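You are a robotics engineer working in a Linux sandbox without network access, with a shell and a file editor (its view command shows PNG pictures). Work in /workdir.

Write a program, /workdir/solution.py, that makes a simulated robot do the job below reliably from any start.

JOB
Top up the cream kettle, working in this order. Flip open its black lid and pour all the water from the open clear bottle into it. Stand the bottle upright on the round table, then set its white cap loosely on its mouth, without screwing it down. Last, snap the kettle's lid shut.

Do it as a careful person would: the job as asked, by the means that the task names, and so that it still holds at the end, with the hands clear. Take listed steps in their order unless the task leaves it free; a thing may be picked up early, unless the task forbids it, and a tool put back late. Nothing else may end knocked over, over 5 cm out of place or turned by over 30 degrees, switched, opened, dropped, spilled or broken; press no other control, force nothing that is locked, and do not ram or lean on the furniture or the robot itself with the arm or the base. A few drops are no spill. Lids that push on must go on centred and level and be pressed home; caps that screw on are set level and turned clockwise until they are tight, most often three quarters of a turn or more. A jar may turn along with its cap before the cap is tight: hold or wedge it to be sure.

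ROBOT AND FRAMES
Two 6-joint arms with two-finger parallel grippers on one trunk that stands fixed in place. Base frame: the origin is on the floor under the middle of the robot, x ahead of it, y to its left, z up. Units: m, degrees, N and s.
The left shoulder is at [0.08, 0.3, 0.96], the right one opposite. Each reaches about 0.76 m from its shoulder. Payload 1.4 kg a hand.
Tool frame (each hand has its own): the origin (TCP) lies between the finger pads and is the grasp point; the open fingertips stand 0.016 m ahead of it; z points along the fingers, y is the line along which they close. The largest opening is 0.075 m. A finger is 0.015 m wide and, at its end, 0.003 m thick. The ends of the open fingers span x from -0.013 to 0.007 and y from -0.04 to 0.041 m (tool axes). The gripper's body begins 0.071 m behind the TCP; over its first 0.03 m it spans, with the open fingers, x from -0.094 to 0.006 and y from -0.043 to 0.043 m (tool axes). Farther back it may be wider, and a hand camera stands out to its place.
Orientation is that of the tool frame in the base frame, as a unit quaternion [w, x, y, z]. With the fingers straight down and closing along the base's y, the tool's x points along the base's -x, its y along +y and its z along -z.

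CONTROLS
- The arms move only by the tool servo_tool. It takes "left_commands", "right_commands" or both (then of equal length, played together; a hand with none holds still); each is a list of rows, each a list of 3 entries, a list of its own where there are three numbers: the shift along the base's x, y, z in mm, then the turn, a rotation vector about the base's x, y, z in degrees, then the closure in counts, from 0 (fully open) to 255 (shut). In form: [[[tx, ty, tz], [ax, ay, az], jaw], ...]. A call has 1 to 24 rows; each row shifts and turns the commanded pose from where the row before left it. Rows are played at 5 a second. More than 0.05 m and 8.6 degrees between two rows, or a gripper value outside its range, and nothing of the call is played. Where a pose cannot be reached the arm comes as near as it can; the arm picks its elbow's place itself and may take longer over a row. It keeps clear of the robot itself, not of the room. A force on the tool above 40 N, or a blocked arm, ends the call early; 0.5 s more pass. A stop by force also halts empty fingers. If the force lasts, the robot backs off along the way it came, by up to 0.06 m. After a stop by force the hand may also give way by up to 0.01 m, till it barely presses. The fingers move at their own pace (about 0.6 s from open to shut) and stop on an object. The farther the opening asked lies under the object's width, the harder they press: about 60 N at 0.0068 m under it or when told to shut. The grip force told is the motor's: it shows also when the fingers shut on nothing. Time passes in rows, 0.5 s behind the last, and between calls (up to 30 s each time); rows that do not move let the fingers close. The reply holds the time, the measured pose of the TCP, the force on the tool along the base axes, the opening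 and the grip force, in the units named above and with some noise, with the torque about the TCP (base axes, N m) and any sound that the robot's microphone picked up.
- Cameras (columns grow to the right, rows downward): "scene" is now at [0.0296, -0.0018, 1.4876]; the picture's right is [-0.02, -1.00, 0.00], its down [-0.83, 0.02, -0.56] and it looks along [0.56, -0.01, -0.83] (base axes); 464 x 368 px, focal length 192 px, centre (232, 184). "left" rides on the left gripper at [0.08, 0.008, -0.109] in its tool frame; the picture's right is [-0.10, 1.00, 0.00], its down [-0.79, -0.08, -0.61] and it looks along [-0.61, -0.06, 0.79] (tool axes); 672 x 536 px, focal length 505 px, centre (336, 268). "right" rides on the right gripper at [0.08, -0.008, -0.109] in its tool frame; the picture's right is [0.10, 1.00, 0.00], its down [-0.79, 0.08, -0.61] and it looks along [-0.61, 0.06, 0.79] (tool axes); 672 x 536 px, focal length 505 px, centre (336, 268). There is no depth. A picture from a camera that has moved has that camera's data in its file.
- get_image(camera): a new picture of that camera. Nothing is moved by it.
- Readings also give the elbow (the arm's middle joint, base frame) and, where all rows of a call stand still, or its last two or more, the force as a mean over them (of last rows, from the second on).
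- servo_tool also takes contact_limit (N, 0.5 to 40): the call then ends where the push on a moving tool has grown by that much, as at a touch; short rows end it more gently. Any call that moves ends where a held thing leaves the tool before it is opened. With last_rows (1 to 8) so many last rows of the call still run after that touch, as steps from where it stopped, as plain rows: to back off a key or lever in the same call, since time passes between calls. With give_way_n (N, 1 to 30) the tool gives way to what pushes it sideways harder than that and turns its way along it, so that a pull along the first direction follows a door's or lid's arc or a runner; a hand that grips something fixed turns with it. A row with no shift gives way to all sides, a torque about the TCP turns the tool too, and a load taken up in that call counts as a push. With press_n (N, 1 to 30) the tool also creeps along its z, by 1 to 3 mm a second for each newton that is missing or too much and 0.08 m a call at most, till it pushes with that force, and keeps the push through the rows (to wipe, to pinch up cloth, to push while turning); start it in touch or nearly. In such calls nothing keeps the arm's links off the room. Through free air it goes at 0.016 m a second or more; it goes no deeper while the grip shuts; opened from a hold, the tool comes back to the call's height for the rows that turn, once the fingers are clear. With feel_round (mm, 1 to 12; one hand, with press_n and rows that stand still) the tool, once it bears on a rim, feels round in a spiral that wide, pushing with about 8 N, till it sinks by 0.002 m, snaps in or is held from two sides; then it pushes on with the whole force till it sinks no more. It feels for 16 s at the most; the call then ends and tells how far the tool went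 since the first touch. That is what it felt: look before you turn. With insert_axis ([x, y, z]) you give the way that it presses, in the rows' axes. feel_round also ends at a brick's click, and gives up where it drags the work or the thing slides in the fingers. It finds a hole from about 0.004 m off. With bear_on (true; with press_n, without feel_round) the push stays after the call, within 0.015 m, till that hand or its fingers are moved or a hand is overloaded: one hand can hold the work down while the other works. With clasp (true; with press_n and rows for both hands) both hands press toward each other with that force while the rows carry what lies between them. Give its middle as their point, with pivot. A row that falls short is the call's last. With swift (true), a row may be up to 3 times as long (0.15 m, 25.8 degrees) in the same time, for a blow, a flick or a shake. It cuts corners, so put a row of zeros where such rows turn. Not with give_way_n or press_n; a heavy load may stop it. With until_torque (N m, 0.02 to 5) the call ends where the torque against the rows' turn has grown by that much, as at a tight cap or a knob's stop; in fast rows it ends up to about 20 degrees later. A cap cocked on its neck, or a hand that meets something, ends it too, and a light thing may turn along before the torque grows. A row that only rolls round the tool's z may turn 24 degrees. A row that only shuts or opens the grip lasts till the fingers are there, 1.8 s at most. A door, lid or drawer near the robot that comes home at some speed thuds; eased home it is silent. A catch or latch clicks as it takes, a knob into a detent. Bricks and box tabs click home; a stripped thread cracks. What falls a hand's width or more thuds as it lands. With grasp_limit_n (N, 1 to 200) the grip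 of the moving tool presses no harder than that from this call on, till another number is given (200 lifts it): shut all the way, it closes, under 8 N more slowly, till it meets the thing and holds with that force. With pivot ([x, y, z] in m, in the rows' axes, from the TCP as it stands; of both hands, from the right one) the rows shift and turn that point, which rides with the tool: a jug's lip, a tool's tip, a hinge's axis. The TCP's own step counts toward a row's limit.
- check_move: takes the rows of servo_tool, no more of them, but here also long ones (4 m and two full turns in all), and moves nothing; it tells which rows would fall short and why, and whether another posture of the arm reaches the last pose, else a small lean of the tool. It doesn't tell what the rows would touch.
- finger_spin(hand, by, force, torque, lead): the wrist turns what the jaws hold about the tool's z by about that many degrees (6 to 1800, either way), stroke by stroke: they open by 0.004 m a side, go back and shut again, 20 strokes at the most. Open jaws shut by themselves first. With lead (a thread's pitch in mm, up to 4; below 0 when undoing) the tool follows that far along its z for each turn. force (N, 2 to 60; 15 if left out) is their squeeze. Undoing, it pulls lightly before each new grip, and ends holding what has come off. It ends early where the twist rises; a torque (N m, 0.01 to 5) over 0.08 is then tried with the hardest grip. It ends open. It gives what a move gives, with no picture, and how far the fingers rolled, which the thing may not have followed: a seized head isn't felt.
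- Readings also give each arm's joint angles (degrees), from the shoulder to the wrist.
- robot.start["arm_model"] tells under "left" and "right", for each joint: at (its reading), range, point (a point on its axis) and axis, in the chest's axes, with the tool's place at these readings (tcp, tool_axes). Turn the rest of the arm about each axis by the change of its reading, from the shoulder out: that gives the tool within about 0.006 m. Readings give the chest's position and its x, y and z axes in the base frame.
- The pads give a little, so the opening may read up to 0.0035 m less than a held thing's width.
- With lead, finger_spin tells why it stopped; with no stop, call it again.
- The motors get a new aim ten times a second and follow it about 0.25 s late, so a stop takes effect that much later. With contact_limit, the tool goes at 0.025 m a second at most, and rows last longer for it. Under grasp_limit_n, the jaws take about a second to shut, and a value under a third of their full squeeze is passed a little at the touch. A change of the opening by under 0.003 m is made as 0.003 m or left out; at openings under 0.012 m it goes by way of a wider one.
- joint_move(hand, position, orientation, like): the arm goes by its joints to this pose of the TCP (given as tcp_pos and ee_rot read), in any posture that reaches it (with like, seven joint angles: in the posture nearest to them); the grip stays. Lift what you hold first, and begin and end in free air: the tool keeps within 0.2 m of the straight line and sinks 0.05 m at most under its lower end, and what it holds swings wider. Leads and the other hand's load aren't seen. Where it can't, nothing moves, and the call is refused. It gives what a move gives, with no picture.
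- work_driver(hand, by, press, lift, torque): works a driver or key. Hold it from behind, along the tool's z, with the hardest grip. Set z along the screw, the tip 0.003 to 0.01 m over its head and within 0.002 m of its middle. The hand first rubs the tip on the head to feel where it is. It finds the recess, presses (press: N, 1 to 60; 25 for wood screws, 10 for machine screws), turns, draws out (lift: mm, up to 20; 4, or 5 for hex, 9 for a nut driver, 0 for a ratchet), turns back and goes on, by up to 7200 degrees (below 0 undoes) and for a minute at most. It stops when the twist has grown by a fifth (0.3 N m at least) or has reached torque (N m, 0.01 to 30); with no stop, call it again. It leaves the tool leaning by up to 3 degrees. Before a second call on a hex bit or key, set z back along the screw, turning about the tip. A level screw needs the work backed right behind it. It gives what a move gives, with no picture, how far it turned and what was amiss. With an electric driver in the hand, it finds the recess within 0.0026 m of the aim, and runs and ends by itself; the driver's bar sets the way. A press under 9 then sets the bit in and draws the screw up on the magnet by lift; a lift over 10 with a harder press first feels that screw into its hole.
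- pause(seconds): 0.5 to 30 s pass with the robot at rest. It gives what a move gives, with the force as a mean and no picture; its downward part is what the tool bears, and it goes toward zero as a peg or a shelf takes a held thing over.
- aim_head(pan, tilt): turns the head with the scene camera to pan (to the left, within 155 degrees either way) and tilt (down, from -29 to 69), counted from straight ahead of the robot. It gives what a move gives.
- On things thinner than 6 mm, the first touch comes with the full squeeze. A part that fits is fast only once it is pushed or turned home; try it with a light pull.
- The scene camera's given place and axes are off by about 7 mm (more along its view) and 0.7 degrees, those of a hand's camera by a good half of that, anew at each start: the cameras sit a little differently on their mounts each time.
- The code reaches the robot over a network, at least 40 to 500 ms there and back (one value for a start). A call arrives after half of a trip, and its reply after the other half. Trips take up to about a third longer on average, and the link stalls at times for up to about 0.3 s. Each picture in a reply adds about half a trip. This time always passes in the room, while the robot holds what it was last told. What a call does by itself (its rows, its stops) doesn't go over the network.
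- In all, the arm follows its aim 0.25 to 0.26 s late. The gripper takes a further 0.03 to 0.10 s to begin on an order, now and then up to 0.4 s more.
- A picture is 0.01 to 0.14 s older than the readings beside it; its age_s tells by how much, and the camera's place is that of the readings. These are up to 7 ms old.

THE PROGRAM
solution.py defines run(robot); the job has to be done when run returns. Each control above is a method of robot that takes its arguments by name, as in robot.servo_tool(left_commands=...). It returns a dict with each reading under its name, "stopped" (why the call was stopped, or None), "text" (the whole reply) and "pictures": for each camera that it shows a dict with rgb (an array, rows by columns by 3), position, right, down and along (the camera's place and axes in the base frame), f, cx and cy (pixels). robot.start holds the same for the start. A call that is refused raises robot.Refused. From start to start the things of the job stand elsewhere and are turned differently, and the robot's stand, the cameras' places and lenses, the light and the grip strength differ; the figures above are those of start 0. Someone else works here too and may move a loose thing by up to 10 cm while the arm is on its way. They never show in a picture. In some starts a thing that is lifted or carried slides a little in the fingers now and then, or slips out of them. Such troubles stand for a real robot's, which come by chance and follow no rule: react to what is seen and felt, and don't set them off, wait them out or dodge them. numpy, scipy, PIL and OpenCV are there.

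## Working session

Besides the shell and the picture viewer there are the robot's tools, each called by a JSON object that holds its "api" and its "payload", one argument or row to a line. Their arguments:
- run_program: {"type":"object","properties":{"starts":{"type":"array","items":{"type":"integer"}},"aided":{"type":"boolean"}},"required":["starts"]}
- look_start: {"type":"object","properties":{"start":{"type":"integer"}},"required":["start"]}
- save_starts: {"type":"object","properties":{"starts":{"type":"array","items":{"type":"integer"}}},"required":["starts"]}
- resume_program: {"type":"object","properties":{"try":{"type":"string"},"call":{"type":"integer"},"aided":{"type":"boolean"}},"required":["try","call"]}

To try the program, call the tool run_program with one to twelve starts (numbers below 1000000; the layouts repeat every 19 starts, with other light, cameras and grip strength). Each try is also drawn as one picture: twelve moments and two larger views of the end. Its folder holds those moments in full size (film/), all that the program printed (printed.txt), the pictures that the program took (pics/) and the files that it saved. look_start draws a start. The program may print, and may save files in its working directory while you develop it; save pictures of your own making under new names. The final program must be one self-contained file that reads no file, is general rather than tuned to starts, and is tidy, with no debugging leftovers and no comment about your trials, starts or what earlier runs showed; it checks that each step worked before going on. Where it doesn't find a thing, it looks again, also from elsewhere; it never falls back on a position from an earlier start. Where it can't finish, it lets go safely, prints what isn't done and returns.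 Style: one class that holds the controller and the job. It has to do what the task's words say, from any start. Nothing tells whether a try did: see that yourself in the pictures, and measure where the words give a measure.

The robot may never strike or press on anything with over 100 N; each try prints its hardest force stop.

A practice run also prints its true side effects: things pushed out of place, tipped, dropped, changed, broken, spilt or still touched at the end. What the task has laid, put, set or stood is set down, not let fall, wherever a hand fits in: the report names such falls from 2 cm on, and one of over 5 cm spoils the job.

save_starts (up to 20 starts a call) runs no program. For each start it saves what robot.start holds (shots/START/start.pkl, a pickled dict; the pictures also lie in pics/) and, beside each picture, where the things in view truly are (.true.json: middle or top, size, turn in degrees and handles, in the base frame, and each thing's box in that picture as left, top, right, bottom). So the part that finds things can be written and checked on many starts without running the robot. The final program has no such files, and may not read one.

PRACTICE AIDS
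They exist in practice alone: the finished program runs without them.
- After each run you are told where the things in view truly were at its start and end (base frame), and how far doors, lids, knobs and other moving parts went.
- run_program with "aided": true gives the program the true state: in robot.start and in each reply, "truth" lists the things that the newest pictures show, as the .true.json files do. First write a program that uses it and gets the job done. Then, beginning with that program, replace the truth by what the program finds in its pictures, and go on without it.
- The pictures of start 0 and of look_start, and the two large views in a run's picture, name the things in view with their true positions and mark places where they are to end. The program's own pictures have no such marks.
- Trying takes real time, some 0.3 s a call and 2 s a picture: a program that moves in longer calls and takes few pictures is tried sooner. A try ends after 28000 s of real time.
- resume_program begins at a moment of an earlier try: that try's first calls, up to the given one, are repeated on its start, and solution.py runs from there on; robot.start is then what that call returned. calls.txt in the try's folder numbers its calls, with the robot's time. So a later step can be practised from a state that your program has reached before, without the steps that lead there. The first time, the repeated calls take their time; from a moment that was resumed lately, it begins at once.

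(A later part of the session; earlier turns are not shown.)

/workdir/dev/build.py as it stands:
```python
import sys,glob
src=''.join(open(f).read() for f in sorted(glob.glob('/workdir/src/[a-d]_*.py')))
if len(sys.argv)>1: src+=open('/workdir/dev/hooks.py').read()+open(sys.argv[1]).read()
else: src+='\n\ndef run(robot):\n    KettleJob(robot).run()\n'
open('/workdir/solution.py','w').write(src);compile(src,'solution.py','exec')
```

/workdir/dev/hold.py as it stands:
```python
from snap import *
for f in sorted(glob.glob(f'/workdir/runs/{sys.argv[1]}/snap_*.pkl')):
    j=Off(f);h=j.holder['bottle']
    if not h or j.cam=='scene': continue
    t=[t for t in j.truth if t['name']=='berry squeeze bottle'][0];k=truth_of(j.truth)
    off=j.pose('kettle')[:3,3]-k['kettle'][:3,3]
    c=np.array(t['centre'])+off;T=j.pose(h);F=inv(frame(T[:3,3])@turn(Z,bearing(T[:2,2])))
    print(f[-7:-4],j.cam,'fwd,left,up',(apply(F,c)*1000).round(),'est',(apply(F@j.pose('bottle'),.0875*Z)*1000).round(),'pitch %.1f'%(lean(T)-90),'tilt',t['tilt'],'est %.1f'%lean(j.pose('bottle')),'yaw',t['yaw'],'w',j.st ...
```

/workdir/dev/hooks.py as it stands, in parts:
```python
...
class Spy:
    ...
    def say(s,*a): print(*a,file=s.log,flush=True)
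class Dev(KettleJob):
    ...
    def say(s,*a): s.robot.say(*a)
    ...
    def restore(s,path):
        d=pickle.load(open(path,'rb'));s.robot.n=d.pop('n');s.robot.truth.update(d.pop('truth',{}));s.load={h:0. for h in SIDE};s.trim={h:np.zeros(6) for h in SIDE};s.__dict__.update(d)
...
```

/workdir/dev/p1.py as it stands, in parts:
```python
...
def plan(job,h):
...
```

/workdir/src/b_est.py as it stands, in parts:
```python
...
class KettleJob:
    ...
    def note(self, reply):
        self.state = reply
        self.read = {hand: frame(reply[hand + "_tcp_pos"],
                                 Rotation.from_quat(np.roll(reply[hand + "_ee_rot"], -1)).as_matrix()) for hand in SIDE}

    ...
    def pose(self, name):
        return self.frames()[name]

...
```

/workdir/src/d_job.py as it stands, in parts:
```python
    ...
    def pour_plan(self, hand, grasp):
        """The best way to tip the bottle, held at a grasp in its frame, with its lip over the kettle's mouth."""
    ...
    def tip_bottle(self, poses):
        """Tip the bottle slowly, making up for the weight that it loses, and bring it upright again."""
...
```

```bash
cd /workdir && cut -c1-200 runs/018_start15/trace.txt | sed 's/servo_tool right//; s/w0.00[0-9]* g[0-9.]*//' | head -130
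```

```text
#1 t3.6  n13 p[ 0.421 -0.2    0.862] F[-1.4 -2.3  2.1] T[0.04 0.01 0.04] w0.0 g43.6   
#2 t6.2  n8 p[ 0.419 -0.2    0.761] F[-1.1  0.5  3.6] T[0.04 0.1  0.02] w0.0 g42.9   
==== pitch 25 0
#3 t7.4  n1 p[ 0.419 -0.2    0.757] F[-0.1  0.5  2.8] T[-0.01  0.09  0.01] w0.0 g43.4   
#4 t8.6  n1 p[ 0.419 -0.2    0.753] F[-0.2 -0.1  4.9] T[ 0.    0.1  -0.01] w0.0 g43.7   
#5 t9.8  n1 p[ 0.419 -0.2    0.748] F[-1.1 -0.6  2.8] T[-0.01  0.09  0.01] w0.0 g42.8   
#6 t11.0  n1 p[ 0.419 -0.2    0.744] F[1.  0.2 3.8] T[0.   0.08 0.  ] w0.0 g43.2   
#7 t12.2  n1 p[ 0.42  -0.201  0.741] F[ 0.1 -0.1  5.5] T[-0.05  0.07 -0.01] w0.0 g43.4   
#8 t13.3  n1 p[ 0.42  -0.199  0.737] F[0.2 0.1 2.7] T[ 0.02  0.05 -0.01] w0.0 g43.8   
#9 t14.5  n1 p[ 0.42  -0.2    0.733] F[-0.2  0.   3.3] T[-0.02  0.11 -0.02] w0.0 g42.8   
#10 t15.7  n1 p[ 0.42  -0.199  0.732] F[-1.4 -1.1  6.6] T[0.05 0.11 0.01] w0.0 g43.5   
#11 t16.9  n1 p[ 0.422 -0.198  0.732] F[-2.  -0.8  5.9] T[0.01 0.08 0.06] w0.0 g43.5   
#12 t18.1  n1 p[ 0.424 -0.199  0.732] F[-3.2 -2.4  6.7] T[-0.03  0.21  0.05] w0.0 g42.6   
      lag 12.1 mm 1.8 deg [ 3.6  1.4 11.5] q [ 24.  55. 151. -89. -21.  11.] dq [-0.  -1.9  0.6 -0.4 -0.   0.3]
#13 t19.3  n1 p[ 0.425 -0.198  0.731] F[-5.9 -0.1 14.7] T[-0.11  0.42  0.04] w0.0 g43.3   
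      lag 15.9 mm 1.8 deg [ 4.7  1.6 15.1] q [ 24.  57. 150. -90. -21.  11.] dq [-0.  -3.   0.9  0.3 -0.2  0.3]
#14 t20.5  n1 p[ 0.425 -0.199  0.731] F[-5.3 -1.1 14.3] T[-0.07  0.39  0.07] w0.0 g43.1   right hand out of reach, approached as far as the arm can: row 1 (row 1: joint 4 at its end (1
      lag 19.8 mm 1.8 deg [ 4.8  1.5 19.1] q [ 24.  58. 150. -91. -21.  11.] dq [-0.  -4.2  1.5  1.  -0.2  0.3]
#15 t21.9  n1 p[ 0.426 -0.198  0.731] F[-7.1 -0.4 18.8] T[-0.22  0.58  0.1 ] w0.0 g43.1   
      lag 23.6 mm 2.2 deg [ 6.1  2.4 22.7] q [ 24.  59. 149. -91. -21.  11.] dq [ 0.6 -5.   1.4  1.7 -1.5  0.3]
#16 t23.0  n1 p[ 0.426 -0.198  0.73 ] F[-7.2  0.  22.9] T[-0.38  0.93  0.1 ] w0.0 g43.2   
      lag 27.2 mm 2.3 deg [ 6.3  2.3 26.4] q [ 24.  60. 149. -92. -21.  11.] dq [ 0.6 -6.1  1.9  2.3 -1.7  0.3]
#17 t24.5  n1 p[ 0.426 -0.198  0.73 ] F[-13.1   1.6  26.7] T[-0.51  1.14  0.04] w0.0 g43.2   
      lag 31.0 mm 2.5 deg [ 6.3  2.5 30.2] q [ 24.  61. 148. -93. -21.  11.] dq [ 0.7 -7.2  2.4  2.9 -1.8  0.3]
#18 t25.7  n1 p[ 0.426 -0.198  0.73 ] F[-11.9   1.1  27.2] T[-0.5   1.13  0.1 ] w0.0 g42.8   right hand out of reach, approached as far as the arm can: row 1 (row 1: joint 4 at its end
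      lag 34.9 mm 2.4 deg [ 6.3  2.5 34.2] q [ 24.  63. 148. -93. -21.  11.] dq [ 0.7 -8.4  2.9  3.5 -1.9  0.3]
#19 t27.4  n1 p[ 0.428 -0.198  0.733] F[-1.1 -0.3 -1.6] T[-0.03 -0.08 -0.07] w0.0 g0.0 stopped in row 1 (right hand): the force on the tool passed its limit at 40 N (the readings are f
      lag 41.3 mm 3.5 deg [ 7.9  1.9 40.5] q [ 24.  64. 147. -94. -21.  11.] dq [ 1.2 -9.7  3.2  4.2 -3.6  0.3]
the right hand was stopped (stopped in row 1 (right hand): the force on the tool passed its limit at 40 N (the readings are from after the stop); the commanded pose is now the measured one)
#20 t30.2  n9 p[ 0.417 -0.199  0.854] F[-0.3 -0.6 -5.7] T[ 0.04 -0.1   0.04] w0.0 g0.2   stops so far: 1, the hardest at 40 N
#21 t32.6  n7 p[ 0.418 -0.199  0.859] F[-5.6 -1.5  0. ] T[ 0.02 -0.07  0.09] w0.0 g0.1   stops so far: 1, the hardest at 40 N
#22 t35.1  n8 p[ 0.422 -0.198  0.761] F[0.  0.9 2.8] T[-0.07  0.06 -0.01] w0.0 g0.0   stops so far: 1, the hardest at 40 N
==== pitch 50 0
#23 t36.3  n1 p[ 0.421 -0.198  0.757] F[0.6 0.1 3.4] T[-0.06  0.06  0.  ] w0.0 g0.0   stops so far: 1, the hardest at 40 N
#24 t37.5  n1 p[ 0.421 -0.198  0.752] F[0.6 1.2 2.7] T[-0.05  0.05  0.01] w0.0 g0.0   stops so far: 1, the hardest at 40 N
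#25 t38.7  n1 p[ 0.421 -0.199  0.748] F[0.1 0.  3. ] T[-0.06  0.05  0.  ] w0.0 g0.1   stops so far: 1, the hardest at 40 N
#26 t39.9  n1 p[ 0.421 -0.198  0.744] F[-0.5  0.8  2.2] T[-0.03  0.06  0.  ] w0.0 g0.1   stops so far: 1, the hardest at 40 N
#27 t41.1  n1 p[ 0.421 -0.199  0.74 ] F[-1.4  0.6  2.7] T[-0.06  0.01  0.03] w0.0 g0.1   stops so far: 1, the hardest at 40 N
#28 t42.2  n1 p[ 0.421 -0.198  0.736] F[-0.4 -0.5  3.5] T[-0.04  0.08  0.01] w0.0 g0.1   stops so far: 1, the hardest at 40 N
#29 t43.4  n1 p[ 0.421 -0.198  0.736] F[-4.3 -0.3  8.6] T[0.01 0.13 0.  ] w0.0 g0.0   stops so far: 1, the hardest at 40 N
#30 t44.6  n1 p[ 0.42  -0.198  0.735] F[-8.1 -1.8 14.9] T[0.03 0.18 0.06] w0.0 g0.1   stops so far: 1, the hardest at 40 N
#31 t45.7  n1 p[ 0.42  -0.199  0.735] F[-8.  -1.2 19.4] T[-0.06  0.19 -0.02] w0.0 g0.0   stops so far: 1, the hardest at 40 N
#32 t46.9  n1 p[ 0.42  -0.199  0.735] F[-12.6  -2.1  26.7] T[0.09 0.26 0.06] w0.0 g0.0   stops so far: 1, the hardest at 40 N
      lag 14.9 mm 0.5 deg [ 0.5  1.3 14.8] q [ 19.  36. 139. -33. -12.  15.] dq [ 0.1 -3.5  0.3  3.   0.3 -0.3]
#33 t48.1  n1 p[ 0.421 -0.199  0.734] F[-16.7  -2.7  33.5] T[0.07 0.28 0.01] w0.0 g0.1   stops so far: 1, the hardest at 40 N
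      lag 18.5 mm 0.6 deg [ 0.8  1.1 18.4] q [ 19.  37. 138. -34. -12.  15.] dq [ 0.1 -4.4  0.4  3.7  0.2 -0.3]
#34 t51.1  n10 p[ 0.417 -0.201  0.852] F[-1.2  0.2 -3.2] T[-0.05 -0.08  0.02] w0.0 g0.0   stops so far: 1, the hardest at 40 N
#35 t53.7  n8 p[ 0.408 -0.199  0.859] F[-5.6 -0.6 -0.5] T[-0.04 -0.05 -0.02] w0.0 g0.1   stops so far: 1, the hardest at 40 N
#36 t56.3  n8 p[ 0.413 -0.198  0.762] F[-1.1  1.4  2.4] T[-0.04  0.07 -0.07] w0.0 g0.1   stops so far: 1, the hardest at 40 N
==== pitch 85 0
#37 t57.5  n1 p[ 0.411 -0.198  0.757] F[-1.4  0.2  2.4] T[-0.07  0.02 -0.01] w0.0 g0.0   stops so far: 1, the hardest at 40 N
#38 t58.7  n1 p[ 0.412 -0.198  0.753] F[-1.7  0.2  2.1] T[-0.01  0.03 -0.05] w0.0 g0.0   stops so far: 1, the hardest at 40 N
#39 t59.9  n1 p[ 0.412 -0.198  0.75 ] F[-0.9  1.7  1.4] T[-0.05  0.05 -0.07] w0.0 g0.1   stops so far: 1, the hardest at 40 N
#40 t61.1  n1 p[ 0.412 -0.198  0.745] F[-0.3  0.1  2.5] T[-0.05  0.07  0.02] w0.0 g0.1   stops so far: 1, the hardest at 40 N
#41 t62.2  n1 p[ 0.412 -0.198  0.742] F[-0.1  0.6  2.1] T[-0.04  0.   -0.05] w0.0 g0.1   stops so far: 1, the hardest at 40 N
#42 t63.4  n1 p[ 0.412 -0.198  0.737] F[-1.   0.5  2.9] T[-0.04  0.03 -0.02] w0.0 g0.1   stops so far: 1, the hardest at 40 N
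#43 t64.6  n1 p[ 0.412 -0.198  0.736] F[-0.1  0.   3.5] T[-0.03 -0.03 -0.01] w0.0 g0.3   stops so far: 1, the hardest at 40 N
#44 t65.8  n1 p[ 0.412 -0.199  0.735] F[-3.3 -1.2  7. ] T[-0.04 -0.02 -0.07] w0.0 g0.0   stops so far: 1, the hardest at 40 N
#45 t67.0  n1 p[ 0.412 -0.199  0.735] F[-3.9 -0.5  8.2] T[-0.06 -0.02 -0.03] w0.0 g0.0   stops so far: 1, the hardest at 40 N
#46 t68.2  n1 p[ 0.412 -0.199  0.735] F[-4.9 -0.8 10.7] T[-0.08 -0.02 -0.05] w0.0 g0.1   stops so far: 1, the hardest at 40 N
      lag 15.0 mm 0.5 deg [ 1.9  1.4 14.8] q [ 15.  46. 103.  26.  -1.  15.] dq [-0.1 -2.2 -0.4  2.1  0.4 -0.1]
#47 t69.4  n1 p[ 0.412 -0.199  0.735] F[-5.4 -0.9 13.4] T[-0.03  0.   -0.08] w0.0 g0.3   stops so far: 1, the hardest at 40 N
      lag 18.7 mm 0.5 deg [ 2.   1.3 18.5] q [ 15.  47. 103.  25.  -1.  15.] dq [-0.1 -2.6 -0.6  3.   0.5 -0.1]
#48 t70.7  n1 p[ 0.412 -0.199  0.734] F[-4.7 -1.3 15.5] T[-0.08 -0.04 -0.08] w0.0 g0.1   stops so far: 1, the hardest at 40 N
      lag 22.5 mm 0.5 deg [ 1.8  1.3 22.4] q [ 15.  47. 103.  25.  -1.  15.] dq [-0.1 -3.1 -0.8  3.8  0.5 -0.1]
#49 t71.8  n1 p[ 0.412 -0.198  0.734] F[-5.4 -1.6 17.5] T[-0.06  0.03 -0.05] w0.0 g0.1   stops so far: 1, the hardest at 40 N
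      lag 26.4 mm 0.5 deg [ 1.7  1.6 26.3] q [ 15.  48. 103.  24.  -1.  15.] dq [-0.1 -3.7 -0.7  4.4  0.6 -0.1]
#50 t73.0  n1 p[ 0.412 -0.198  0.734] F[-2.7 -0.5 19.9] T[-0.08 -0.01 -0.05] w0.0 g0.2   stops so far: 1, the hardest at 40 N
      lag 30.2 mm 0.6 deg [ 1.8  1.6 30.1] q [ 15.  48. 103.  23.  -1.  15.] dq [-0.1 -4.2 -1.1  5.4  0.6 -0.1]
#51 t74.2  n1 p[ 0.412 -0.198  0.734] F[-5.9 -0.7 21.2] T[-0.06  0.03 -0.04] w0.0 g0.6   stops so far: 1, the hardest at 40 N
      lag 33.9 mm 0.7 deg [ 2.   1.7 33.8] q [ 15.  49. 103.  23.  -1.  15.] dq [-0.1 -4.5 -1.4  6.4  0.6 -0.1]
#52 t75.4  n1 p[ 0.412 -0.198  0.734] F[-5.3 -1.  24. ] T[-0.08  0.   -0.06] w0.0 g0.1   stops so far: 1, the hardest at 40 N
      lag 37.7 mm 0.7 deg [ 1.8  2.  37.6] q [ 15.  50. 103.  22.  -1.  15.] dq [-0.1 -5.2 -1.3  6.9  0.6 -0.1]
#53 t76.6  n1 p[ 0.412 -0.198  0.733] F[-5.7 -1.8 26. ] T[-0.12  0.06 -0.04] w0.0 g0.6   stops so far: 1, the hardest at 40 N
      lag 41.5 mm 0.9 deg [ 2.   1.9 41.4] q [ 15.  50. 103.  22.  -1.  15.] dq [-0.1 -5.5 -1.7  8.1  0.6 -0.1]
#54 t77.8  n1 p[ 0.412 -0.198  0.733] F[-4.8 -0.7 28.2] T[-0.1   0.04 -0.1 ] w0.0 g0.1   stops so far: 1, the hardest at 40 N
      lag 45.2 mm 1.2 deg [ 2.1  1.8 45.1] q [ 15.  51. 103.  21.  -1.  15.] dq [-0.1 -6.1 -1.8  8.7  0.6 -0.1]
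#55 t79.1  n1 p[ 0.412 -0.198  0.733] F[-5.4 -1.7 29.5] T[-0.1   0.03 -0.07] w0.0 g0.2   stops so far: 1, the hardest at 40 N
      lag 49.0 mm 1.4 deg [ 2.1  1.8 48.9] q [ 15.  52. 103.  20.  -1.  15.] dq [-0.1 -6.6 -2.   9.7  0.6 -0.1]
#56 t80.3  n1 p[ 0.412 -0.198  0.732] F[-5.4 -1.8 31.9] T[-0.08  0.05 -0.08] w0.0 g0.0   stops so far: 1, the hardest at 40 N
      lag 52.3 mm 1.5 deg [ 1.9  1.6 52.2] q [ 15.  52. 103.  20.  -1.  15.] dq [-0.1 -7.  -2.1 10.5  0.7 -0.2]
#57 t83.7  n12 p[ 0.406 -0.2    0.85 ] F[ 1.1  0.4 -1.7] T[ 0.02 -0.01  0.02] w0.0 g0.2   stops so far: 1, the hardest at 40 N
#58 t88.9  n20 p[ 0.421 -0.2    0.858] F[ 0.6 -0.4  3.5] T[-0.06  0.1   0.06] w0.0 g0.1   stops so far: 1, the hardest at 40 N
```

```bash
cd /workdir && ls runs/016_start14/state* && sed -n '/== pick_bottle/,/== bring_to_kettle48/p' runs/016_start14/trace.txt | cut -c1-200; cat > dev/x8.py <<'EOF'

def run(robot):
    import glob
    j=Dev(robot,'016_start14/'+glob.glob('/workdir/runs/016_start14/state_pick_bottle*')[0].split('/')[-1][:-4])
    hold=j.mean['bottle'];plan=j.pour_plan('right',inv(hold))
    j.restore('/workdir/runs/016_start14/state_bring_to_kettle48.pkl')
    j.note(robot.start)
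    j.say(plan.q.round())
    try: j.tip_bottle(j.pose('kettle')@plan.poses@hold@inv(j.mean['bottle']))
    except Failure as e: print(e)
EOF
python3 dev/build.py dev/x8.py
```

```text
runs/016_start14/state_bring_to_kettle101.pkl
runs/016_start14/state_bring_to_kettle127.pkl
runs/016_start14/state_bring_to_kettle150.pkl
runs/016_start14/state_bring_to_kettle176.pkl
runs/016_start14/state_bring_to_kettle48.pkl
runs/016_start14/state_bring_to_kettle75.pkl
runs/016_start14/state_open_lid31.pkl
runs/016_start14/state_pick_bottle42.pkl
runs/016_start14/state_survey15.pkl
runs/016_start14/state_withdraw117.pkl
runs/016_start14/state_withdraw140.pkl
runs/016_start14/state_withdraw166.pkl
runs/016_start14/state_withdraw189.pkl
runs/016_start14/state_withdraw210.pkl
runs/016_start14/state_withdraw65.pkl
runs/016_start14/state_withdraw91.pkl
== pick_bottle42 after call 42
>> bring_to_kettle
   pour_plan right 0.097 2.12 0.5s
#43 t90.9 servo_tool right n10 p[ 0.579 -0.004  0.964] F[ 0.  -0.5 -3.2] T[ 0.03 -0.01  0.02] w0.0582 g29.2   
>> weigh right
<< weigh 2.6005079637217463 0.0s
   off before [-17.802  -4.358  -1.7     0.728  -1.844  -1.893] base [ 5.263 -0.004 17.638]
#44 t92.8 servo_tool right n4 p[ 0.576 -0.004  0.946] F[ 2.8 -0.1 -3.3] T[ 0.05 -0.1   0.  ] w0.0582 g29.3   
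   off after [-0.67  -1.221  0.752  0.098  0.159  0.133] base [1.515 0.059 0.454]
#45 t95.7 servo_tool left n10 p[0.462 0.118 1.086] F[-8.   3.3 -7.2] T[ 0.03 -0.05  0.09] w0.0749 g0.0   
#46 pic left
   look left ('bottle', 0.13) table:0.57 lid:1.08 bottle:0.64 | jump left 5.3/0.2 table 1.6/0.0 kettle 1.9/0.2 bottle 1.8/0.7 cap 1.3/0.0 lid 1.8/0.2 | err kettle[-5. -7.  0.] bottle[-10.  -9.   1.] c
#47 t99.5 servo_tool left n10 p[0.362 0.387 1.095] F[6.4 1.9 5.3] T[-0.08  0.1  -0.08] w0.0749 g0.1   
   hold change [-0.651  0.218  0.151  0.355  0.502  0.   ] grasp [-0.005  0.     0.096] tilt 0.9037563351376953 1
#48 pic scene
   look scene ('kettle',) table:0.83 bottle:0.50 cap:0.40 kettle:0.77 | jump bottle 1.4/0.0 | err kettle[-6. -6.  0.] bottle[-10.  -8.   2.] cap[-8. -4.  0.] lid 82.0 82.0
<< bring_to_kettle  34.0s
== bring_to_kettle48 after call 48
```

{"api": "resume_program", "payload": {
  "try": "016_start14",
  "call": 48,
  "aided": true
}}

```text
start 14: the program ran to its end; ended at 129 s after 13 calls; force stops 0; side effects: berry squeeze is still touched; picture: runs/019_start14/film.png
truly, at the start (base frame, m): kettle lid middle [0.539, 0.119, 0.919], turned to -0.0 degrees (shut 0.0, open 82.0); berry squeeze bottle middle [0.454, -0.062, 0.807], turned 125.0 degrees; kettle middle [0.518, 0.138, 0.818], turned 139.0 degrees; second bistro table top top [0.53, 0.0, 0.72], turned 0.0 degrees; berry squeeze bottle cap middle [0.37, -0.075, 0.745], turned 0.0 degrees; kettle switch middle [0.563, 0.226, 0.742], turned to -0.0 degrees (shut 0.0, open 14.0)
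truly, at the end (base frame, m): kettle lid middle [0.502, 0.152, 0.976], turned to 81.9 degrees (shut 0.0, open 82.0); berry squeeze bottle middle [0.596, 0.005, 0.941], turned 117.0 degrees; kettle middle [0.519, 0.138, 0.818], turned 139.0 degrees; second bistro table top top [0.53, 0.0, 0.72], turned 0.0 degrees; berry squeeze bottle cap middle [0.37, -0.075, 0.745], turned 0.0 degrees
truly, parts that move: kettle lid turns from 0 (shut) to 82 (open) degrees: -0 at the start, -0 to 82 on the way, 81.9 at the end; kettle switch turns from 0 (shut) to 14 (open) degrees: -0 at the start, -0 to -0 on the way, -0 at the end
the right hand was stopped (stopped in row 3 (right hand): the arm was blocked; the commanded pose is now the measured one)
```

```bash
cd /workdir && cut -c1-230 runs/019_start14/trace.txt | grep -v '>> weigh' | head -60
```

```text
   pour_plan right 0.097 2.12 0.6s
[[  21.   37.  101.  -30.   34.  -10.]
 [  31.   34.   88.    1.    9.  -39.]
 [  34.   36.   84.    0.    3.  -54.]
 [  33.   42.   92.  -35.   11.  -89.]
 [  31.   48.   90.  -52.   25.  -99.]
 [  29.   56.   83.  -66.   38. -104.]]
#49 t104.8 servo_tool right n16 p[0.57  0.017 0.949] F[-0.6 -0.7 -5.1] T[ 0.15 -0.01  0.02] w0.0582 g28.6   
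      lag 47.5 mm 6.9 deg [-10.493  -7.322 -45.709] q [ 32.  32.  87.  -7.  10. -38.] dq [-0.2  2.2  1.6  3.   0.3  0.6]
#50 t106.2 servo_tool right n3 p[0.57  0.017 0.949] F[-0.7 -0.4 -6.1] T[ 0.11 -0.03  0.02] w0.0582 g28.6   
      lag 47.2 mm 6.9 deg [-10.493  -7.222 -45.409] q [ 32.  32.  87.  -7.  10. -38.] dq [-0.2  2.1  1.6  3.   0.3  0.6]
<< weigh 4.00008303884241 0.0s
#51 t108.3 servo_tool right n6 p[0.581 0.027 0.976] F[-6.8 -5.1 -6. ] T[0.14 0.04 0.  ] w0.0582 g29.4   
      lag 47.2 mm 7.4 deg [-10.557  -7.247 -45.43 ] q [ 33.  32.  84.  -8.   7. -46.] dq [-0.2  1.6  1.6  4.   0.5  1. ]
#52 t109.8 servo_tool right n3 p[0.581 0.027 0.977] F[-2.2 -1.6 -5. ] T[0.1  0.07 0.04] w0.0582 g28.4   
      lag 46.9 mm 7.4 deg [-10.657  -6.947 -45.13 ] q [ 33.  32.  84.  -8.   7. -46.] dq [-0.2  1.6  1.6  4.   0.5  1. ]
<< weigh 3.6362730922421576 0.0s
#53 t111.8 servo_tool right n6 p[0.587 0.033 0.989] F[-4.5 -4.6 -4.7] T[0.11 0.12 0.05] w0.0582 g28.9   
      lag 39.3 mm 6.8 deg [-10.107  -6.73  -37.398] q [ 34.  34.  83.  -8.   4. -54.] dq [-0.3  0.9  1.4  4.3  0.7  1.4]
#54 t113.4 servo_tool right n3 p[0.587 0.034 0.989] F[-3.6 -5.  -4.2] T[0.1  0.08 0.01] w0.0582 g28.5   
      lag 39.2 mm 6.8 deg [-10.107  -6.63  -37.298] q [ 34.  34.  83.  -8.   4. -54.] dq [-0.3  0.9  1.4  4.3  0.7  1.4]
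<< weigh 2.9205380228762343 0.0s
#55 t115.4 servo_tool right n6 p[0.592 0.039 0.995] F[ 4.9  2.5 -0.9] T[ 0.01  0.13 -0.04] w0.0582 g28.9   
      lag 32.4 mm 6.2 deg [ -6.538  -5.447 -31.257] q [ 35.  34.  86. -16.   4. -60.] dq [-0.2  0.8  0.4  4.7  0.1  1.3]
#56 t116.9 servo_tool right n3 p[0.592 0.039 0.994] F[ 1.4  1.5 -1.4] T[ 0.03  0.11 -0.04] w0.0582 g29.2   
      lag 33.3 mm 6.3 deg [ -6.938  -5.547 -32.057] q [ 35.  34.  86. -16.   4. -60.] dq [-0.2  0.9  0.4  4.7  0.1  1.2]
<< weigh 2.438866154576948 0.0s
#57 t119.0 servo_tool right n6 p[0.596 0.043 0.995] F[ 0.6 -0.1 -1.2] T[ 0.03  0.16 -0.03] w0.0582 g28.3   
      lag 33.7 mm 6.6 deg [ -5.001  -5.175 -32.972] q [ 35.  35.  89. -23.   5. -67.] dq [-0.2  0.9  0.2  5.3  0.   1.2]
#58 t120.4 servo_tool right n3 p[0.596 0.043 0.995] F[ 0.7 -0.1 -2.5] T[ 0.01  0.12 -0.02] w0.0582 g28.3   
      lag 34.0 mm 6.6 deg [ -5.101  -5.175 -33.172] q [ 35.  35.  89. -23.   5. -67.] dq [-0.2  0.9  0.2  5.3  0.   1.2]
<< weigh 2.4696417062966383 0.0s
#59 t122.5 servo_tool right n6 p[0.6   0.049 1.001] F[ 4.1  4.6 -1.7] T[ 0.    0.23 -0.08] w0.0582 g28.8   
      lag 36.3 mm 6.9 deg [ -4.081  -4.56  -35.794] q [ 35.  36.  91. -30.   6. -74.] dq [-0.3  0.8  0.5  5.2  0.2  1.7]
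#60 t124.5 servo_tool right n3 p[0.593 0.046 0.971] F[ 0.8  0.2 -0.7] T[0.03 0.07 0.  ] w0.0582 g28.8 stopped in row 3 (right hand): the arm was blocked; the commanded pose is now the measured one  stops so far: 1 / stopped in row
      lag 66.5 mm 12.6 deg [-11.581  -6.86  -65.094] q [ 35.  36.  91. -30.   6. -74.] dq [-0.1  1.5  1.1  9.4  0.3  2.8]
#61 t129.1 servo_tool right n19 p[0.583 0.002 0.976] F[-3.  -0.5 -0.9] T[-0.05  0.   -0.13] w0.0582 g29.2   stops so far: 1
```

```bash
cd /workdir && cat > solution.py <<'EOF'
def run(robot):
    def show(r): print({k:r[k] for k in ('clock','right_tcp_pos','right_ee_rot','right_ft_force','right_ft_torque','right_joint angles','right_elbow','stopped')})
    show(robot.start)
    r=robot.servo_tool(right_commands=[[[0,0,0],[0,0,0],255]]*14);show(r);print(r['text'])
    for i in range(3):
        r=robot.servo_tool(right_commands=[[[0,0,0],[0,0,0],255]]*3);show(r)
EOF
```

```text
(no output)
```

{"api": "resume_program", "payload": {
  "try": "019_start14",
  "call": 59
}}

```text
start 14: the program ran to its end; ended at 131 s after 4 calls; force stops 0; side effects: berry squeeze tipped; berry squeeze is still touched; picture: runs/020_start14/film.png
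truly, at the start (base frame, m): kettle lid middle [0.539, 0.119, 0.919], turned to -0.0 degrees (shut 0.0, open 82.0); berry squeeze bottle middle [0.454, -0.062, 0.807], turned 125.0 degrees; kettle middle [0.518, 0.138, 0.818], turned 139.0 degrees; second bistro table top top [0.53, 0.0, 0.72], turned 0.0 degrees; berry squeeze bottle cap middle [0.37, -0.075, 0.745], turned 0.0 degrees; kettle switch middle [0.563, 0.226, 0.742], turned to -0.0 degrees (shut 0.0, open 14.0)
truly, at the end (base frame, m): kettle lid middle [0.502, 0.151, 0.976], turned to 81.9 degrees (shut 0.0, open 82.0); berry squeeze bottle middle [0.613, 0.041, 0.938], turned 125.0 degrees; kettle middle [0.519, 0.138, 0.818], turned 139.0 degrees; second bistro table top top [0.53, 0.0, 0.72], turned 0.0 degrees; berry squeeze bottle cap middle [0.37, -0.075, 0.745], turned 0.0 degrees
truly, parts that move: kettle lid turns from 0 (shut) to 82 (open) degrees: -0 at the start, -0 to 82 on the way, 81.9 at the end; kettle switch turns from 0 (shut) to 14 (open) degrees: -0 at the start, -0 to -0 on the way, -0 at the end
.0, 3.0, -1.2], 'right_ft_torque': [0.01, 0.22, -0.06], 'right_joint angles': [34.8, 36.7, 0.0, 91.2, -24.8, 83.3, -72.7], 'right_elbow': [0.206, -0.1979, 1.1719], 'stopped': None}
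{'clock': 126.7, 'right_tcp_pos': [0.5926, 0.0467, 0.9712], 'right_ee_rot': [-0.569, 0.67, -0.456, 0.137], 'right_ft_force': [0.9, 0.1, -0.1], 'right_ft_torque': [0.05, 0.09, -0.04], 'right_joint angles': [35.0, 37.4, 0.0, 91.8, -20.7, 83.2, -71.6], 'right_elbow': [0.2078, -0.1971, 1.1702], 'stopped': 'stopped in row 14 (right hand): the arm was blocked; the commanded pose is now the measured one'}
clock: 126.7
left_tcp_pos: [0.3609, 0.3869, 1.0949]
left_ee_rot: [0.247, -0.108, 0.963, 0.031]
left_ft_force: [-0.3, 0.2, -0.2]
left_mean force: [1.65, 0.41, 1.43]
left_ft_torque: [-0.01, 0.02, -0.01]
left_width: 0.0749
left_grip_force: 0.0
left_joint angles: [-16.4, -3.0, 0.0, 82.6, 71.6, 88.6, -3.2]
left_elbow: [0.066, 0.302, 1.2239]
right_tcp_pos: [0.5926, 0.0467, 0.9712]
right_ee_rot: [-0.569, 0.67, -0.456, 0.137]
right_ft_force: [0.9, 0.1, -0.1]
right_mean force: [0.21, 0.18, -0.96]
right_ft_torque: [0.05, 0.09, -0.04]
right_width: 0.0582
right_grip_force: 28.5
right_joint angles: [35.0, 37.4, 0.0, 91.8, -20.7, 83.2, -71.6]
right_elbow: [0.2078, -0.1971, 1.1702]
right joints allow a turn about the tool's z of: [190.0, -40.0]
chest position: [0.0003, -0.0, 0.9599]
chest axes: [[1.0, 0.0, -0.0001], [0.0, 1.0, 0.0], [0.0001, 0.0, 1.0]]
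head pan, tilt: [0.0, 50.0]
stops so far: 1
stopped in row 14 (right hand): the arm was blocked; the commanded pose is now the measured one
{'clock': 128.2, 'right_tcp_pos': [0.5926, 0.0467, 0.9712], 'right_ee_rot': [-0.569, 0.67, -0.456, 0.137], 'right_ft_force': [0.1, 0.1, -0.6], 'right_ft_torque': [-0.02, 0.21, 0.03], 'right_joint angles': [35.0, 37.4, 0.0, 91.8, -20.7, 83.2, -71.6], 'right_elbow': [0.2078, -0.1971, 1.1702], 'stopped': None}
{'clock': 129.6, 'right_tcp_pos': [0.5927, 0.0467, 0.9712], 'right_ee_rot': [-0.569, 0.67, -0.456, 0.137], 'right_ft_force': [-0.4, -1.0, -1.1], 'right_ft_torque': [0.04, 0.21, 0.02], 'right_joint angles': [35.0, 37.4, 0.0, 91.8, -20.7, 83.2, -71.6], 'right_elbow': [0.2078, -0.1971, 1.1702], 'stopped': None}
{'clock': 131.1, 'right_tcp_pos': [0.5927, 0.0467, 0.9712], 'right_ee_rot': [-0.569, 0.67, -0.456, 0.137], 'right_ft_force': [0.5, -0.4, -1.4], 'right_ft_torque': [0.03, 0.21, 0.0], 'right_joint angles': [35.0, 37.4, 0.0, 91.8, -20.7, 83.2, -71.6], 'right_elbow': [0.2078, -0.1971, 1.1702], 'stopped': None}
```

```bash
cd /workdir && cat runs/020_start14/printed.txt | cut -c1-600
```

```text
{'clock': 122.5, 'right_tcp_pos': [0.6002, 0.0488, 1.0007], 'right_ee_rot': [-0.602, 0.652, -0.433, 0.158], 'right_ft_force': [4.0, 3.0, -1.2], 'right_ft_torque': [0.01, 0.22, -0.06], 'right_joint angles': [34.8, 36.7, 0.0, 91.2, -24.8, 83.3, -72.7], 'right_elbow': [0.206, -0.1979, 1.1719], 'stopped': None}
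{'clock': 126.7, 'right_tcp_pos': [0.5926, 0.0467, 0.9712], 'right_ee_rot': [-0.569, 0.67, -0.456, 0.137], 'right_ft_force': [0.9, 0.1, -0.1], 'right_ft_torque': [0.05, 0.09, -0.04], 'right_joint angles': [35.0, 37.4, 0.0, 91.8, -20.7, 83.2, -71.6], 'right_elbow': [0.2078, -0.1971, 1.1702], 'stopped': 'stopped in row 14 (right hand): the arm was blocked; the commanded pose is now the measured one'}
clock: 126.7
left_tcp_pos: [0.3609, 0.3869, 1.0949]
left_ee_rot: [0.247, -0.108, 0.963, 0.031]
left_ft_force: [-0.3, 0.2, -0.2]
left_mean force: [1.65, 0.41, 1.43]
left_ft_torque: [-0.01, 0.02, -0.01]
left_width: 0.0749
left_grip_force: 0.0
left_joint angles: [-16.4, -3.0, 0.0, 82.6, 71.6, 88.6, -3.2]
left_elbow: [0.066, 0.302, 1.2239]
right_tcp_pos: [0.5926, 0.0467, 0.9712]
right_ee_rot: [-0.569, 0.67, -0.456, 0.137]
right_ft_force: [0.9, 0.1, -0.1]
right_mean force: [0.21, 0.18, -0.96]
right_ft_torque: [0.05, 0.09, -0.04]
right_width: 0.0582
right_grip_force: 28.5
right_joint angles: [35.0, 37.4, 0.0, 91.8, -20.7, 83.2, -71.6]
right_elbow: [0.2078, -0.1971, 1.1702]
right joints allow a turn about the tool's z of: [190.0, -40.0]
chest position: [0.0003, -0.0, 0.9599]
chest axes: [[1.0, 0.0, -0.0001], [0.0, 1.0, 0.0], [0.0001, 0.0, 1.0]]
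head pan, tilt: [0.0, 50.0]
stops so far: 1
stopped in row 14 (right hand): the arm was blocked; the commanded pose is now the measured one
{'clock': 128.2, 'right_tcp_pos': [0.5926, 0.0467, 0.9712], 'right_ee_rot': [-0.569, 0.67, -0.456, 0.137], 'right_ft_force': [0.1, 0.1, -0.6], 'right_ft_torque': [-0.02, 0.21, 0.03], 'right_joint angles': [35.0, 37.4, 0.0, 91.8, -20.7, 83.2, -71.6], 'right_elbow': [0.2078, -0.1971, 1.1702], 'stopped': None}
{'clock': 129.6, 'right_tcp_pos': [0.5927, 0.0467, 0.9712], 'right_ee_rot': [-0.569, 0.67, -0.456, 0.137], 'right_ft_force': [-0.4, -1.0, -1.1], 'right_ft_torque': [0.04, 0.21, 0.02], 'right_joint angles': [35.0, 37.4, 0.0, 91.8, -20.7, 83.2, -71.6], 'right_elbow': [0.2078, -0.1971, 1.1702], 'stopped': None}
{'clock': 131.1, 'right_tcp_pos': [0.5927, 0.0467, 0.9712], 'right_ee_rot': [-0.569, 0.67, -0.456, 0.137], 'right_ft_force': [0.5, -0.4, -1.4], 'right_ft_torque': [0.03, 0.21, 0.0], 'right_joint angles': [35.0, 37.4, 0.0, 91.8, -20.7, 83.2, -71.6], 'right_elbow': [0.2078, -0.1971, 1.1702], 'stopped': None}
```

```bash
cd /workdir && cat > solution.py <<'EOF'
def run(robot):
    def show(r): print({k:r[k] for k in ('clock','right_tcp_pos','right_ft_force','right_ft_torque','stopped')},r.get('right_mean force'))
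    show(robot.start)
    z=[[0,0,0],[0,0,0],255]
    for i in range(2): show(robot.pause(seconds=0.6))
    for o in (dict(give_way_n=30),dict(contact_limit=30),dict(swift=True),{}):
        print(o)
        for i in range(3):
            r=robot.servo_tool(right_commands=[z]*3,**o);show(r)
        if r['right_tcp_pos'][2]<.99: break
EOF
```

```text
(no output)
```

{"api": "resume_program", "payload": {
  "try": "019_start14",
  "call": 59
}}

```text
start 14: the program ran to its end; ended at 130 s after 5 calls; force stops 0; side effects: berry squeeze tipped; berry squeeze is still touched; picture: runs/021_start14/film.png
truly, at the start (base frame, m): kettle lid middle [0.539, 0.119, 0.919], turned to -0.0 degrees (shut 0.0, open 82.0); berry squeeze bottle middle [0.454, -0.062, 0.807], turned 125.0 degrees; kettle middle [0.518, 0.138, 0.818], turned 139.0 degrees; second bistro table top top [0.53, 0.0, 0.72], turned 0.0 degrees; berry squeeze bottle cap middle [0.37, -0.075, 0.745], turned 0.0 degrees; kettle switch middle [0.563, 0.226, 0.742], turned to -0.0 degrees (shut 0.0, open 14.0)
truly, at the end (base frame, m): kettle lid middle [0.502, 0.152, 0.976], turned to 81.9 degrees (shut 0.0, open 82.0); berry squeeze bottle middle [0.613, 0.041, 0.938], turned 125.0 degrees; kettle middle [0.519, 0.138, 0.818], turned 139.0 degrees; second bistro table top top [0.53, 0.0, 0.72], turned 0.0 degrees; berry squeeze bottle cap middle [0.37, -0.075, 0.745], turned 0.0 degrees
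truly, parts that move: kettle lid turns from 0 (shut) to 82 (open) degrees: -0 at the start, -0 to 82 on the way, 81.9 at the end; kettle switch turns from 0 (shut) to 14 (open) degrees: -0 at the start, -0 to -0 on the way, -0 at the end
{'clock': 122.5, 'right_tcp_pos': [0.6002, 0.0488, 1.0007], 'right_ft_force': [4.0, 3.0, -1.2], 'right_ft_torque': [0.01, 0.22, -0.06], 'stopped': None} None
{'clock': 124.0, 'right_tcp_pos': [0.5991, 0.0506, 1.0003], 'right_ft_force': [0.2, 0.2, -0.6], 'right_ft_torque': [0.01, 0.2, 0.03], 'stopped': None} [0.52, 0.08, -0.89]
{'clock': 125.5, 'right_tcp_pos': [0.599, 0.0506, 1.0001], 'right_ft_force': [0.0, 0.4, -1.7], 'right_ft_torque': [0.02, 0.16, 0.01], 'stopped': None} [0.2, 0.01, -1.03]
{'give_way_n': 30}
{'clock': 126.9, 'right_tcp_pos': [0.5991, 0.0505, 0.9999], 'right_ft_force': [-1.6, -0.8, -1.5], 'right_ft_torque': [0.07, 0.16, 0.01], 'stopped': None} [-0.82, -0.9, -1.36]
{'clock': 128.8, 'right_tcp_pos': [0.5927, 0.0465, 0.971], 'right_ft_force': [1.2, 0.6, -1.5], 'right_ft_torque': [0.02, 0.03, 0.0], 'stopped': 'stopped in row 3 (right hand): the arm was blocked; the commanded pose is now the measured one'} [-0.31, -0.29, -1.1]
{'clock': 130.3, 'right_tcp_pos': [0.5928, 0.0464, 0.971], 'right_ft_force': [1.0, -0.3, -1.7], 'right_ft_torque': [0.01, 0.21, -0.01], 'stopped': None} [0.41, 0.49, -0.62]
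```

```bash
cd /workdir && cat runs/021_start14/printed.txt | cut -c1-400
```

```text
{'clock': 122.5, 'right_tcp_pos': [0.6002, 0.0488, 1.0007], 'right_ft_force': [4.0, 3.0, -1.2], 'right_ft_torque': [0.01, 0.22, -0.06], 'stopped': None} None
{'clock': 124.0, 'right_tcp_pos': [0.5991, 0.0506, 1.0003], 'right_ft_force': [0.2, 0.2, -0.6], 'right_ft_torque': [0.01, 0.2, 0.03], 'stopped': None} [0.52, 0.08, -0.89]
{'clock': 125.5, 'right_tcp_pos': [0.599, 0.0506, 1.0001], 'right_ft_force': [0.0, 0.4, -1.7], 'right_ft_torque': [0.02, 0.16, 0.01], 'stopped': None} [0.2, 0.01, -1.03]
{'give_way_n': 30}
{'clock': 126.9, 'right_tcp_pos': [0.5991, 0.0505, 0.9999], 'right_ft_force': [-1.6, -0.8, -1.5], 'right_ft_torque': [0.07, 0.16, 0.01], 'stopped': None} [-0.82, -0.9, -1.36]
{'clock': 128.8, 'right_tcp_pos': [0.5927, 0.0465, 0.971], 'right_ft_force': [1.2, 0.6, -1.5], 'right_ft_torque': [0.02, 0.03, 0.0], 'stopped': 'stopped in row 3 (right hand): the arm was blocked; the commanded pose is now the measured one'} [-0.31, -0.29, -1.1]
{'clock': 130.3, 'right_tcp_pos': [0.5928, 0.0464, 0.971], 'right_ft_force': [1.0, -0.3, -1.7], 'right_ft_torque': [0.01, 0.21, -0.01], 'stopped': None} [0.41, 0.49, -0.62]
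```

```bash
cd /workdir && sed -n '/>> pick_bottle/,/== bring_to_kettle/p' runs/016_start5/trace.txt | cut -c1-220; cd dev; python3 hold.py 016_start5; python3 hold.py 016_start0; python3 hold.py 016_start14
```

```text
>> pick_bottle
   pour_plan left 0.125 2.63 0.3s
   pour_plan left 0.112 2.39 0.3s
   pour_plan left 0.097 2.35 0.3s
   pour_plan right 0.125 2.89 0.7s
   pour_plan right 0.112 2.88 0.8s
   pour_plan right 0.097 2.8 0.7s
#35 t64.9 servo_tool right n9 p[ 0.424 -0.22   0.95 ] F[-2.3 -1.4  0.8] T[-0.02  0.   -0.07] w0.0751 g0.1   
#36 pic right
   look right ('bottle', 0.13) table:0.66 kettle:0.89 bottle:0.71 | jump right 2.2/0.1 | err kettle[-6.  1.  0.] bottle[-7.  2.  0.] cap[-7.  2.  0.] lid 82.0 82.0
#37 t68.4 servo_tool right n11 p[ 0.443 -0.123  0.852] F[ 0.  -0.5  4.1] T[-0.08  0.07  0.05] w0.0751 g0.1   
#38 pic right
   look right ('bottle',) bottle:0.65 | jump right 6.0/0.6 table 1.7/0.0 kettle 1.2/0.2 bottle 2.1/0.0 cap 2.3/0.0 lid 1.6/0.2 | err kettle[-5.  1.  0.] bottle[-5.  2.  0.] cap[-5.  2.  0.] lid 82.0 82.0
#39 t70.6 servo_tool right n6 p[ 0.479 -0.129  0.846] F[-3.2 -0.9  2.8] T[ 0.06 -0.08 -0.04] w0.0751 g0.1   
   off before [-4.173  0.017 -2.323 -0.182 -0.481  0.608] base [-1.156  0.135  4.632]
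#40 t71.8 servo_tool right n3 p[ 0.48  -0.13   0.841] F[-2.  -0.7  1.9] T[ 0.03  0.03 -0.05] w0.0751 g0.1   
   off after [ 0.183 -0.189 -0.234  0.067  0.233 -0.022] base [-0.291 -0.16  -0.116]
#41 pic right
   look right ('bottle',) table:0.79 bottle:0.62 | jump right 2.1/0.3 | err kettle[-5.  1.  0.] bottle[-5.  2.  0.] cap[-5.  2.  0.] lid 82.0 82.0
#42 t74.3 servo_tool right n7 p[ 0.527 -0.136  0.83 ] F[-2.1 -0.9  1.8] T[ 0.05 -0.06 -0.05] w0.0751 g0.0   
   off before [-1.031 -0.378 -0.756  0.136 -0.167  0.159] base [-0.499 -0.329  1.191]
   off after [-1.031 -0.378 -0.756  0.136 -0.167  0.159] base [-0.499 -0.329  1.191]
#43 t75.9 servo_tool right n2 p[ 0.527 -0.135  0.829] F[-2.  -0.9  2.3] T[0.02 0.   0.  ] w0.0619 g29.1   
#44 t78.8 servo_tool right n9 p[ 0.529 -0.135  0.872] F[1.8 1.6 0.5] T[ 0.08 -0.17 -0.05] w0.0612 g29.2   
>> weigh right
<< weigh 3.4136693121735515 0.0s
<< pick_bottle  45.1s
== pick_bottle44 after call 44
>> bring_to_kettle
   pour_plan right 0.096 2.8 0.7s
#45 t84.5 servo_tool right n21 p[0.413 0.156 0.941] F[-4.1 -8.4 -2.1] T[-0.04  0.   -0.01] w0.0598 g30.1   
>> weigh right
<< weigh 2.8389992917494844 0.0s
   off before [-6.437 -1.016 -2.074 -0.595  0.21  -0.166] base [ 0.2   -1.052  6.755]
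#46 t85.7 servo_tool right n3 p[0.413 0.158 0.934] F[-1.  -2.8 -1.2] T[-0.07  0.06  0.05] w0.0598 g29.8   
   off after [-0.543  0.486  0.343  0.163  0.101 -0.035] base [0.175 0.654 0.436]
#47 t89.2 servo_tool left n14 p[0.385 0.271 1.037] F[-3.5  0.3 -2.2] T[ 0.04 -0.03  0.05] w0.0748 g0.0   
#48 pic left
   look left ('bottle', 0.13) table:0.71 kettle:0.77 | jump left 1.6/0.1 | err kettle[-4.  1.  0.] bottle[ 0. 10. 49.] cap[-5.  2.  0.] lid 82.0 82.0
#49 t91.8 servo_tool left n7 p[0.277 0.313 0.993] F[2.1 1.2 3. ] T[0.03 0.1  0.03] w0.0748 g0.1   
#50 pic left
   look left ('bottle', 0.13) table:0.61 kettle:0.50 cap:0.58 bottle:0.48 | jump bottle 11.1/0.6 | err kettle[-4.  0.  0.] bottle[-5.  3. 42.] cap[-5.  1.  0.] lid 82.0 82.0
#51 t95.2 servo_tool left n11 p[0.364 0.381 1.096] F[-1.2  1.1 -1.1] T[ 0.   -0.03 -0.05] w0.0748 g0.0   
   hold change [-5.657 -0.457 -6.114  0.363 -0.576 -0.   ] grasp [0.    0.001 0.103] tilt 0.45725914166361986 2
#52 pic scene
   look scene ('kettle',) table:0.77 kettle:0.78 lid:0.91 | jump | err kettle[-4.  0.  0.] bottle[-5.  3. 42.] cap[-5.  1.  0.] lid 82.0 82.0
<< bring_to_kettle  46.0s
== bring_to_kettle52 after call 52
048 left fwd,left,up [ -2.  -5. -58.] est [ 6. -0. -9.] pitch 15.2 tilt 2 est 0.2 yaw 42.0 w 0.0598 30.1
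050 left fwd,left,up [ -2.  -6. -58.] est [ 6. -0. -9.] pitch 15.2 tilt 2 est 0.2 yaw 42.0 w 0.0598 29.8
082 left fwd,left,up [ -1.  -3. -57.] est [  0.  -1. -15.] pitch 13.4 tilt 4 est 3.0 yaw 48.0 w 0.0571 27.9
084 left fwd,left,up [ -1.  -3. -57.] est [  0.  -1. -15.] pitch 13.3 tilt 4 est 3.0 yaw 48.0 w 0.0571 27.3
088 left fwd,left,up [ -3.   0. -53.] est [ -3.  -1. -21.] pitch 15.4 tilt 2 est 1.7 yaw 38.0 w 0.0571 26.7
062 right fwd,left,up [ 5. -2. -9.] est [ 6.  0. -6.] pitch 17.7 tilt 3 est 2.5 yaw -56.0 w 0.0605 29.0
064 right fwd,left,up [ 4.  1. -7.] est [ 5. -0. -8.] pitch 17.8 tilt 3 est 3.0 yaw -56.0 w 0.0605 29.4
068 right fwd,left,up [ 5.  4. -6.] est [ 5. -1. -7.] pitch 14.8 tilt 1 est 0.2 yaw -22.0 w 0.0605 29.6
075 right fwd,left,up [10. -2. -6.] est [ 7. -0. -8.] pitch 14.8 tilt 1 est 0.5 yaw -22.0 w 0.0605 29.0
077 right fwd,left,up [ 8. -0. -6.] est [ 7. -0. -7.] pitch 14.8 tilt 1 est 0.6 yaw -22.0 w 0.0605 28.8
083 right fwd,left,up [ 6. -0. -7.] est [ 7. -0. -7.] pitch 14.9 tilt 1 est 0.5 yaw -22.0 w 0.0605 29.4
085 right fwd,left,up [ 7. -0. -7.] est [ 7. -0. -7.] pitch 14.9 tilt 1 est 0.6 yaw -22.0 w 0.0605 29.6
089 right fwd,left,up [ 8.  2. -7.] est [ 7. -0. -7.] pitch 15.8 tilt 0 est 0.3 yaw -17.0 w 0.0605 29.0
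121 right fwd,left,up [ 8.  2. -5.] est [ 7. -1. -7.] pitch 15.8 tilt 1 est 0.9 yaw -16.0 w 0.0596 26.1
125 right fwd,left,up [ 5. -2. -7.] est [ 9.  0. -5.] pitch 14.9 tilt 1 est 1.2 yaw -71.0 w 0.0596 25.3
046 left fwd,left,up [  8.  -2. -10.] est [ 5.  0. -9.] pitch 15.1 tilt 1 est 0.3 yaw 120.0 w 0.0582 29.6
067 left fwd,left,up [  8.  -1. -12.] est [ 6. -1. -9.] pitch 13.7 tilt 4 est 4.5 yaw 112.0 w 0.0582 28.2
069 left fwd,left,up [  8.  -1. -12.] est [ 6. -1. -9.] pitch 13.6 tilt 4 est 4.4 yaw 112.0 w 0.0582 28.0
073 left fwd,left,up [  9.  -0. -10.] est [ 5. -0. -9.] pitch 17.3 tilt 3 est 2.9 yaw 108.0 w 0.0582 28.7
093 left fwd,left,up [ 10.  -0. -12.] est [ 6.  0. -9.] pitch 16.2 tilt 1 est 1.6 yaw 111.0 w 0.0573 28.4
095 left fwd,left,up [ 11.  -1. -11.] est [  6.   1. -11.] pitch 16.2 tilt 1 est 1.6 yaw 111.0 w 0.0573 27.7
099 left fwd,left,up [ 10.  -0. -12.] est [  6.   1. -10.] pitch 15.5 tilt 1 est 1.6 yaw 110.0 w 0.0573 29.1
119 left fwd,left,up [ 10.  -1. -13.] est [  7.   1. -12.] pitch 18.2 tilt 3 est 2.7 yaw 110.0 w 0.0573 28.8
121 left fwd,left,up [ 10.  -1. -13.] est [  7.   1. -12.] pitch 18.2 tilt 3 est 2.6 yaw 110.0 w 0.0573 28.5
125 left fwd,left,up [ 10.  -0. -12.] est [  7.   1. -12.] pitch 18.3 tilt 2 est 2.5 yaw 113.0 w 0.0573 29.1
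142 left fwd,left,up [ 12.  -1. -18.] est [  8.   1. -11.] pitch 16.8 tilt 3 est 1.8 yaw 114.0 w 0.0573 28.8
144 left fwd,left,up [ 12.  -0. -17.] est [  7.   1. -12.] pitch 16.7 tilt 3 est 1.8 yaw 114.0 w 0.0573 28.7
148 left fwd,left,up [ 12.   0. -18.] est [  7.   1. -12.] pitch 17.0 tilt 2 est 1.5 yaw 111.0 w 0.0573 28.7
168 left fwd,left,up [ 11.  -1. -28.] est [  8.   1. -16.] pitch 20.8 tilt 3 est 2.5 yaw 111.0 w 0.0573 28.5
170 left fwd,left,up [ 12.  -1. -27.] est [  8.   1. -17.] pitch 20.9 tilt 3 est 2.5 yaw 111.0 w 0.0573 28.7
174 left fwd,left,up [ 12.  -2. -25.] est [  8.   1. -17.] pitch 19.9 tilt 2 est 1.4 yaw 134.0 w 0.0573 28.3
192 left fwd,left,up [ 15.  -5. -32.] est [  9.  -0. -22.] pitch 21.6 tilt 5 est 5.1 yaw 86.0 w 0.0573 29.2
```

```bash
cd /workdir && cat > solution.py <<'EOF'
def run(robot):
    def show(r):
        t=[t for t in robot.get_image(camera='scene').get('truth',[]) if t['name']=='berry squeeze bottle']
        print({k:r[k] for k in ('clock','right_tcp_pos','right_ft_force','right_width','right_grip_force','stopped')},r.get('heard'),[(x['centre'],x['tilt']) for x in t])
    show(robot.start)
    for i in range(9):
        show(robot.servo_tool(right_commands=[[[0,0,6],[0,-.3,0],255]]*3))
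    for i in range(4):
        show(robot.servo_tool(right_commands=[[[-3,0,0],[0,0,0],255]]*5))
EOF
```

```text
(no output)
```

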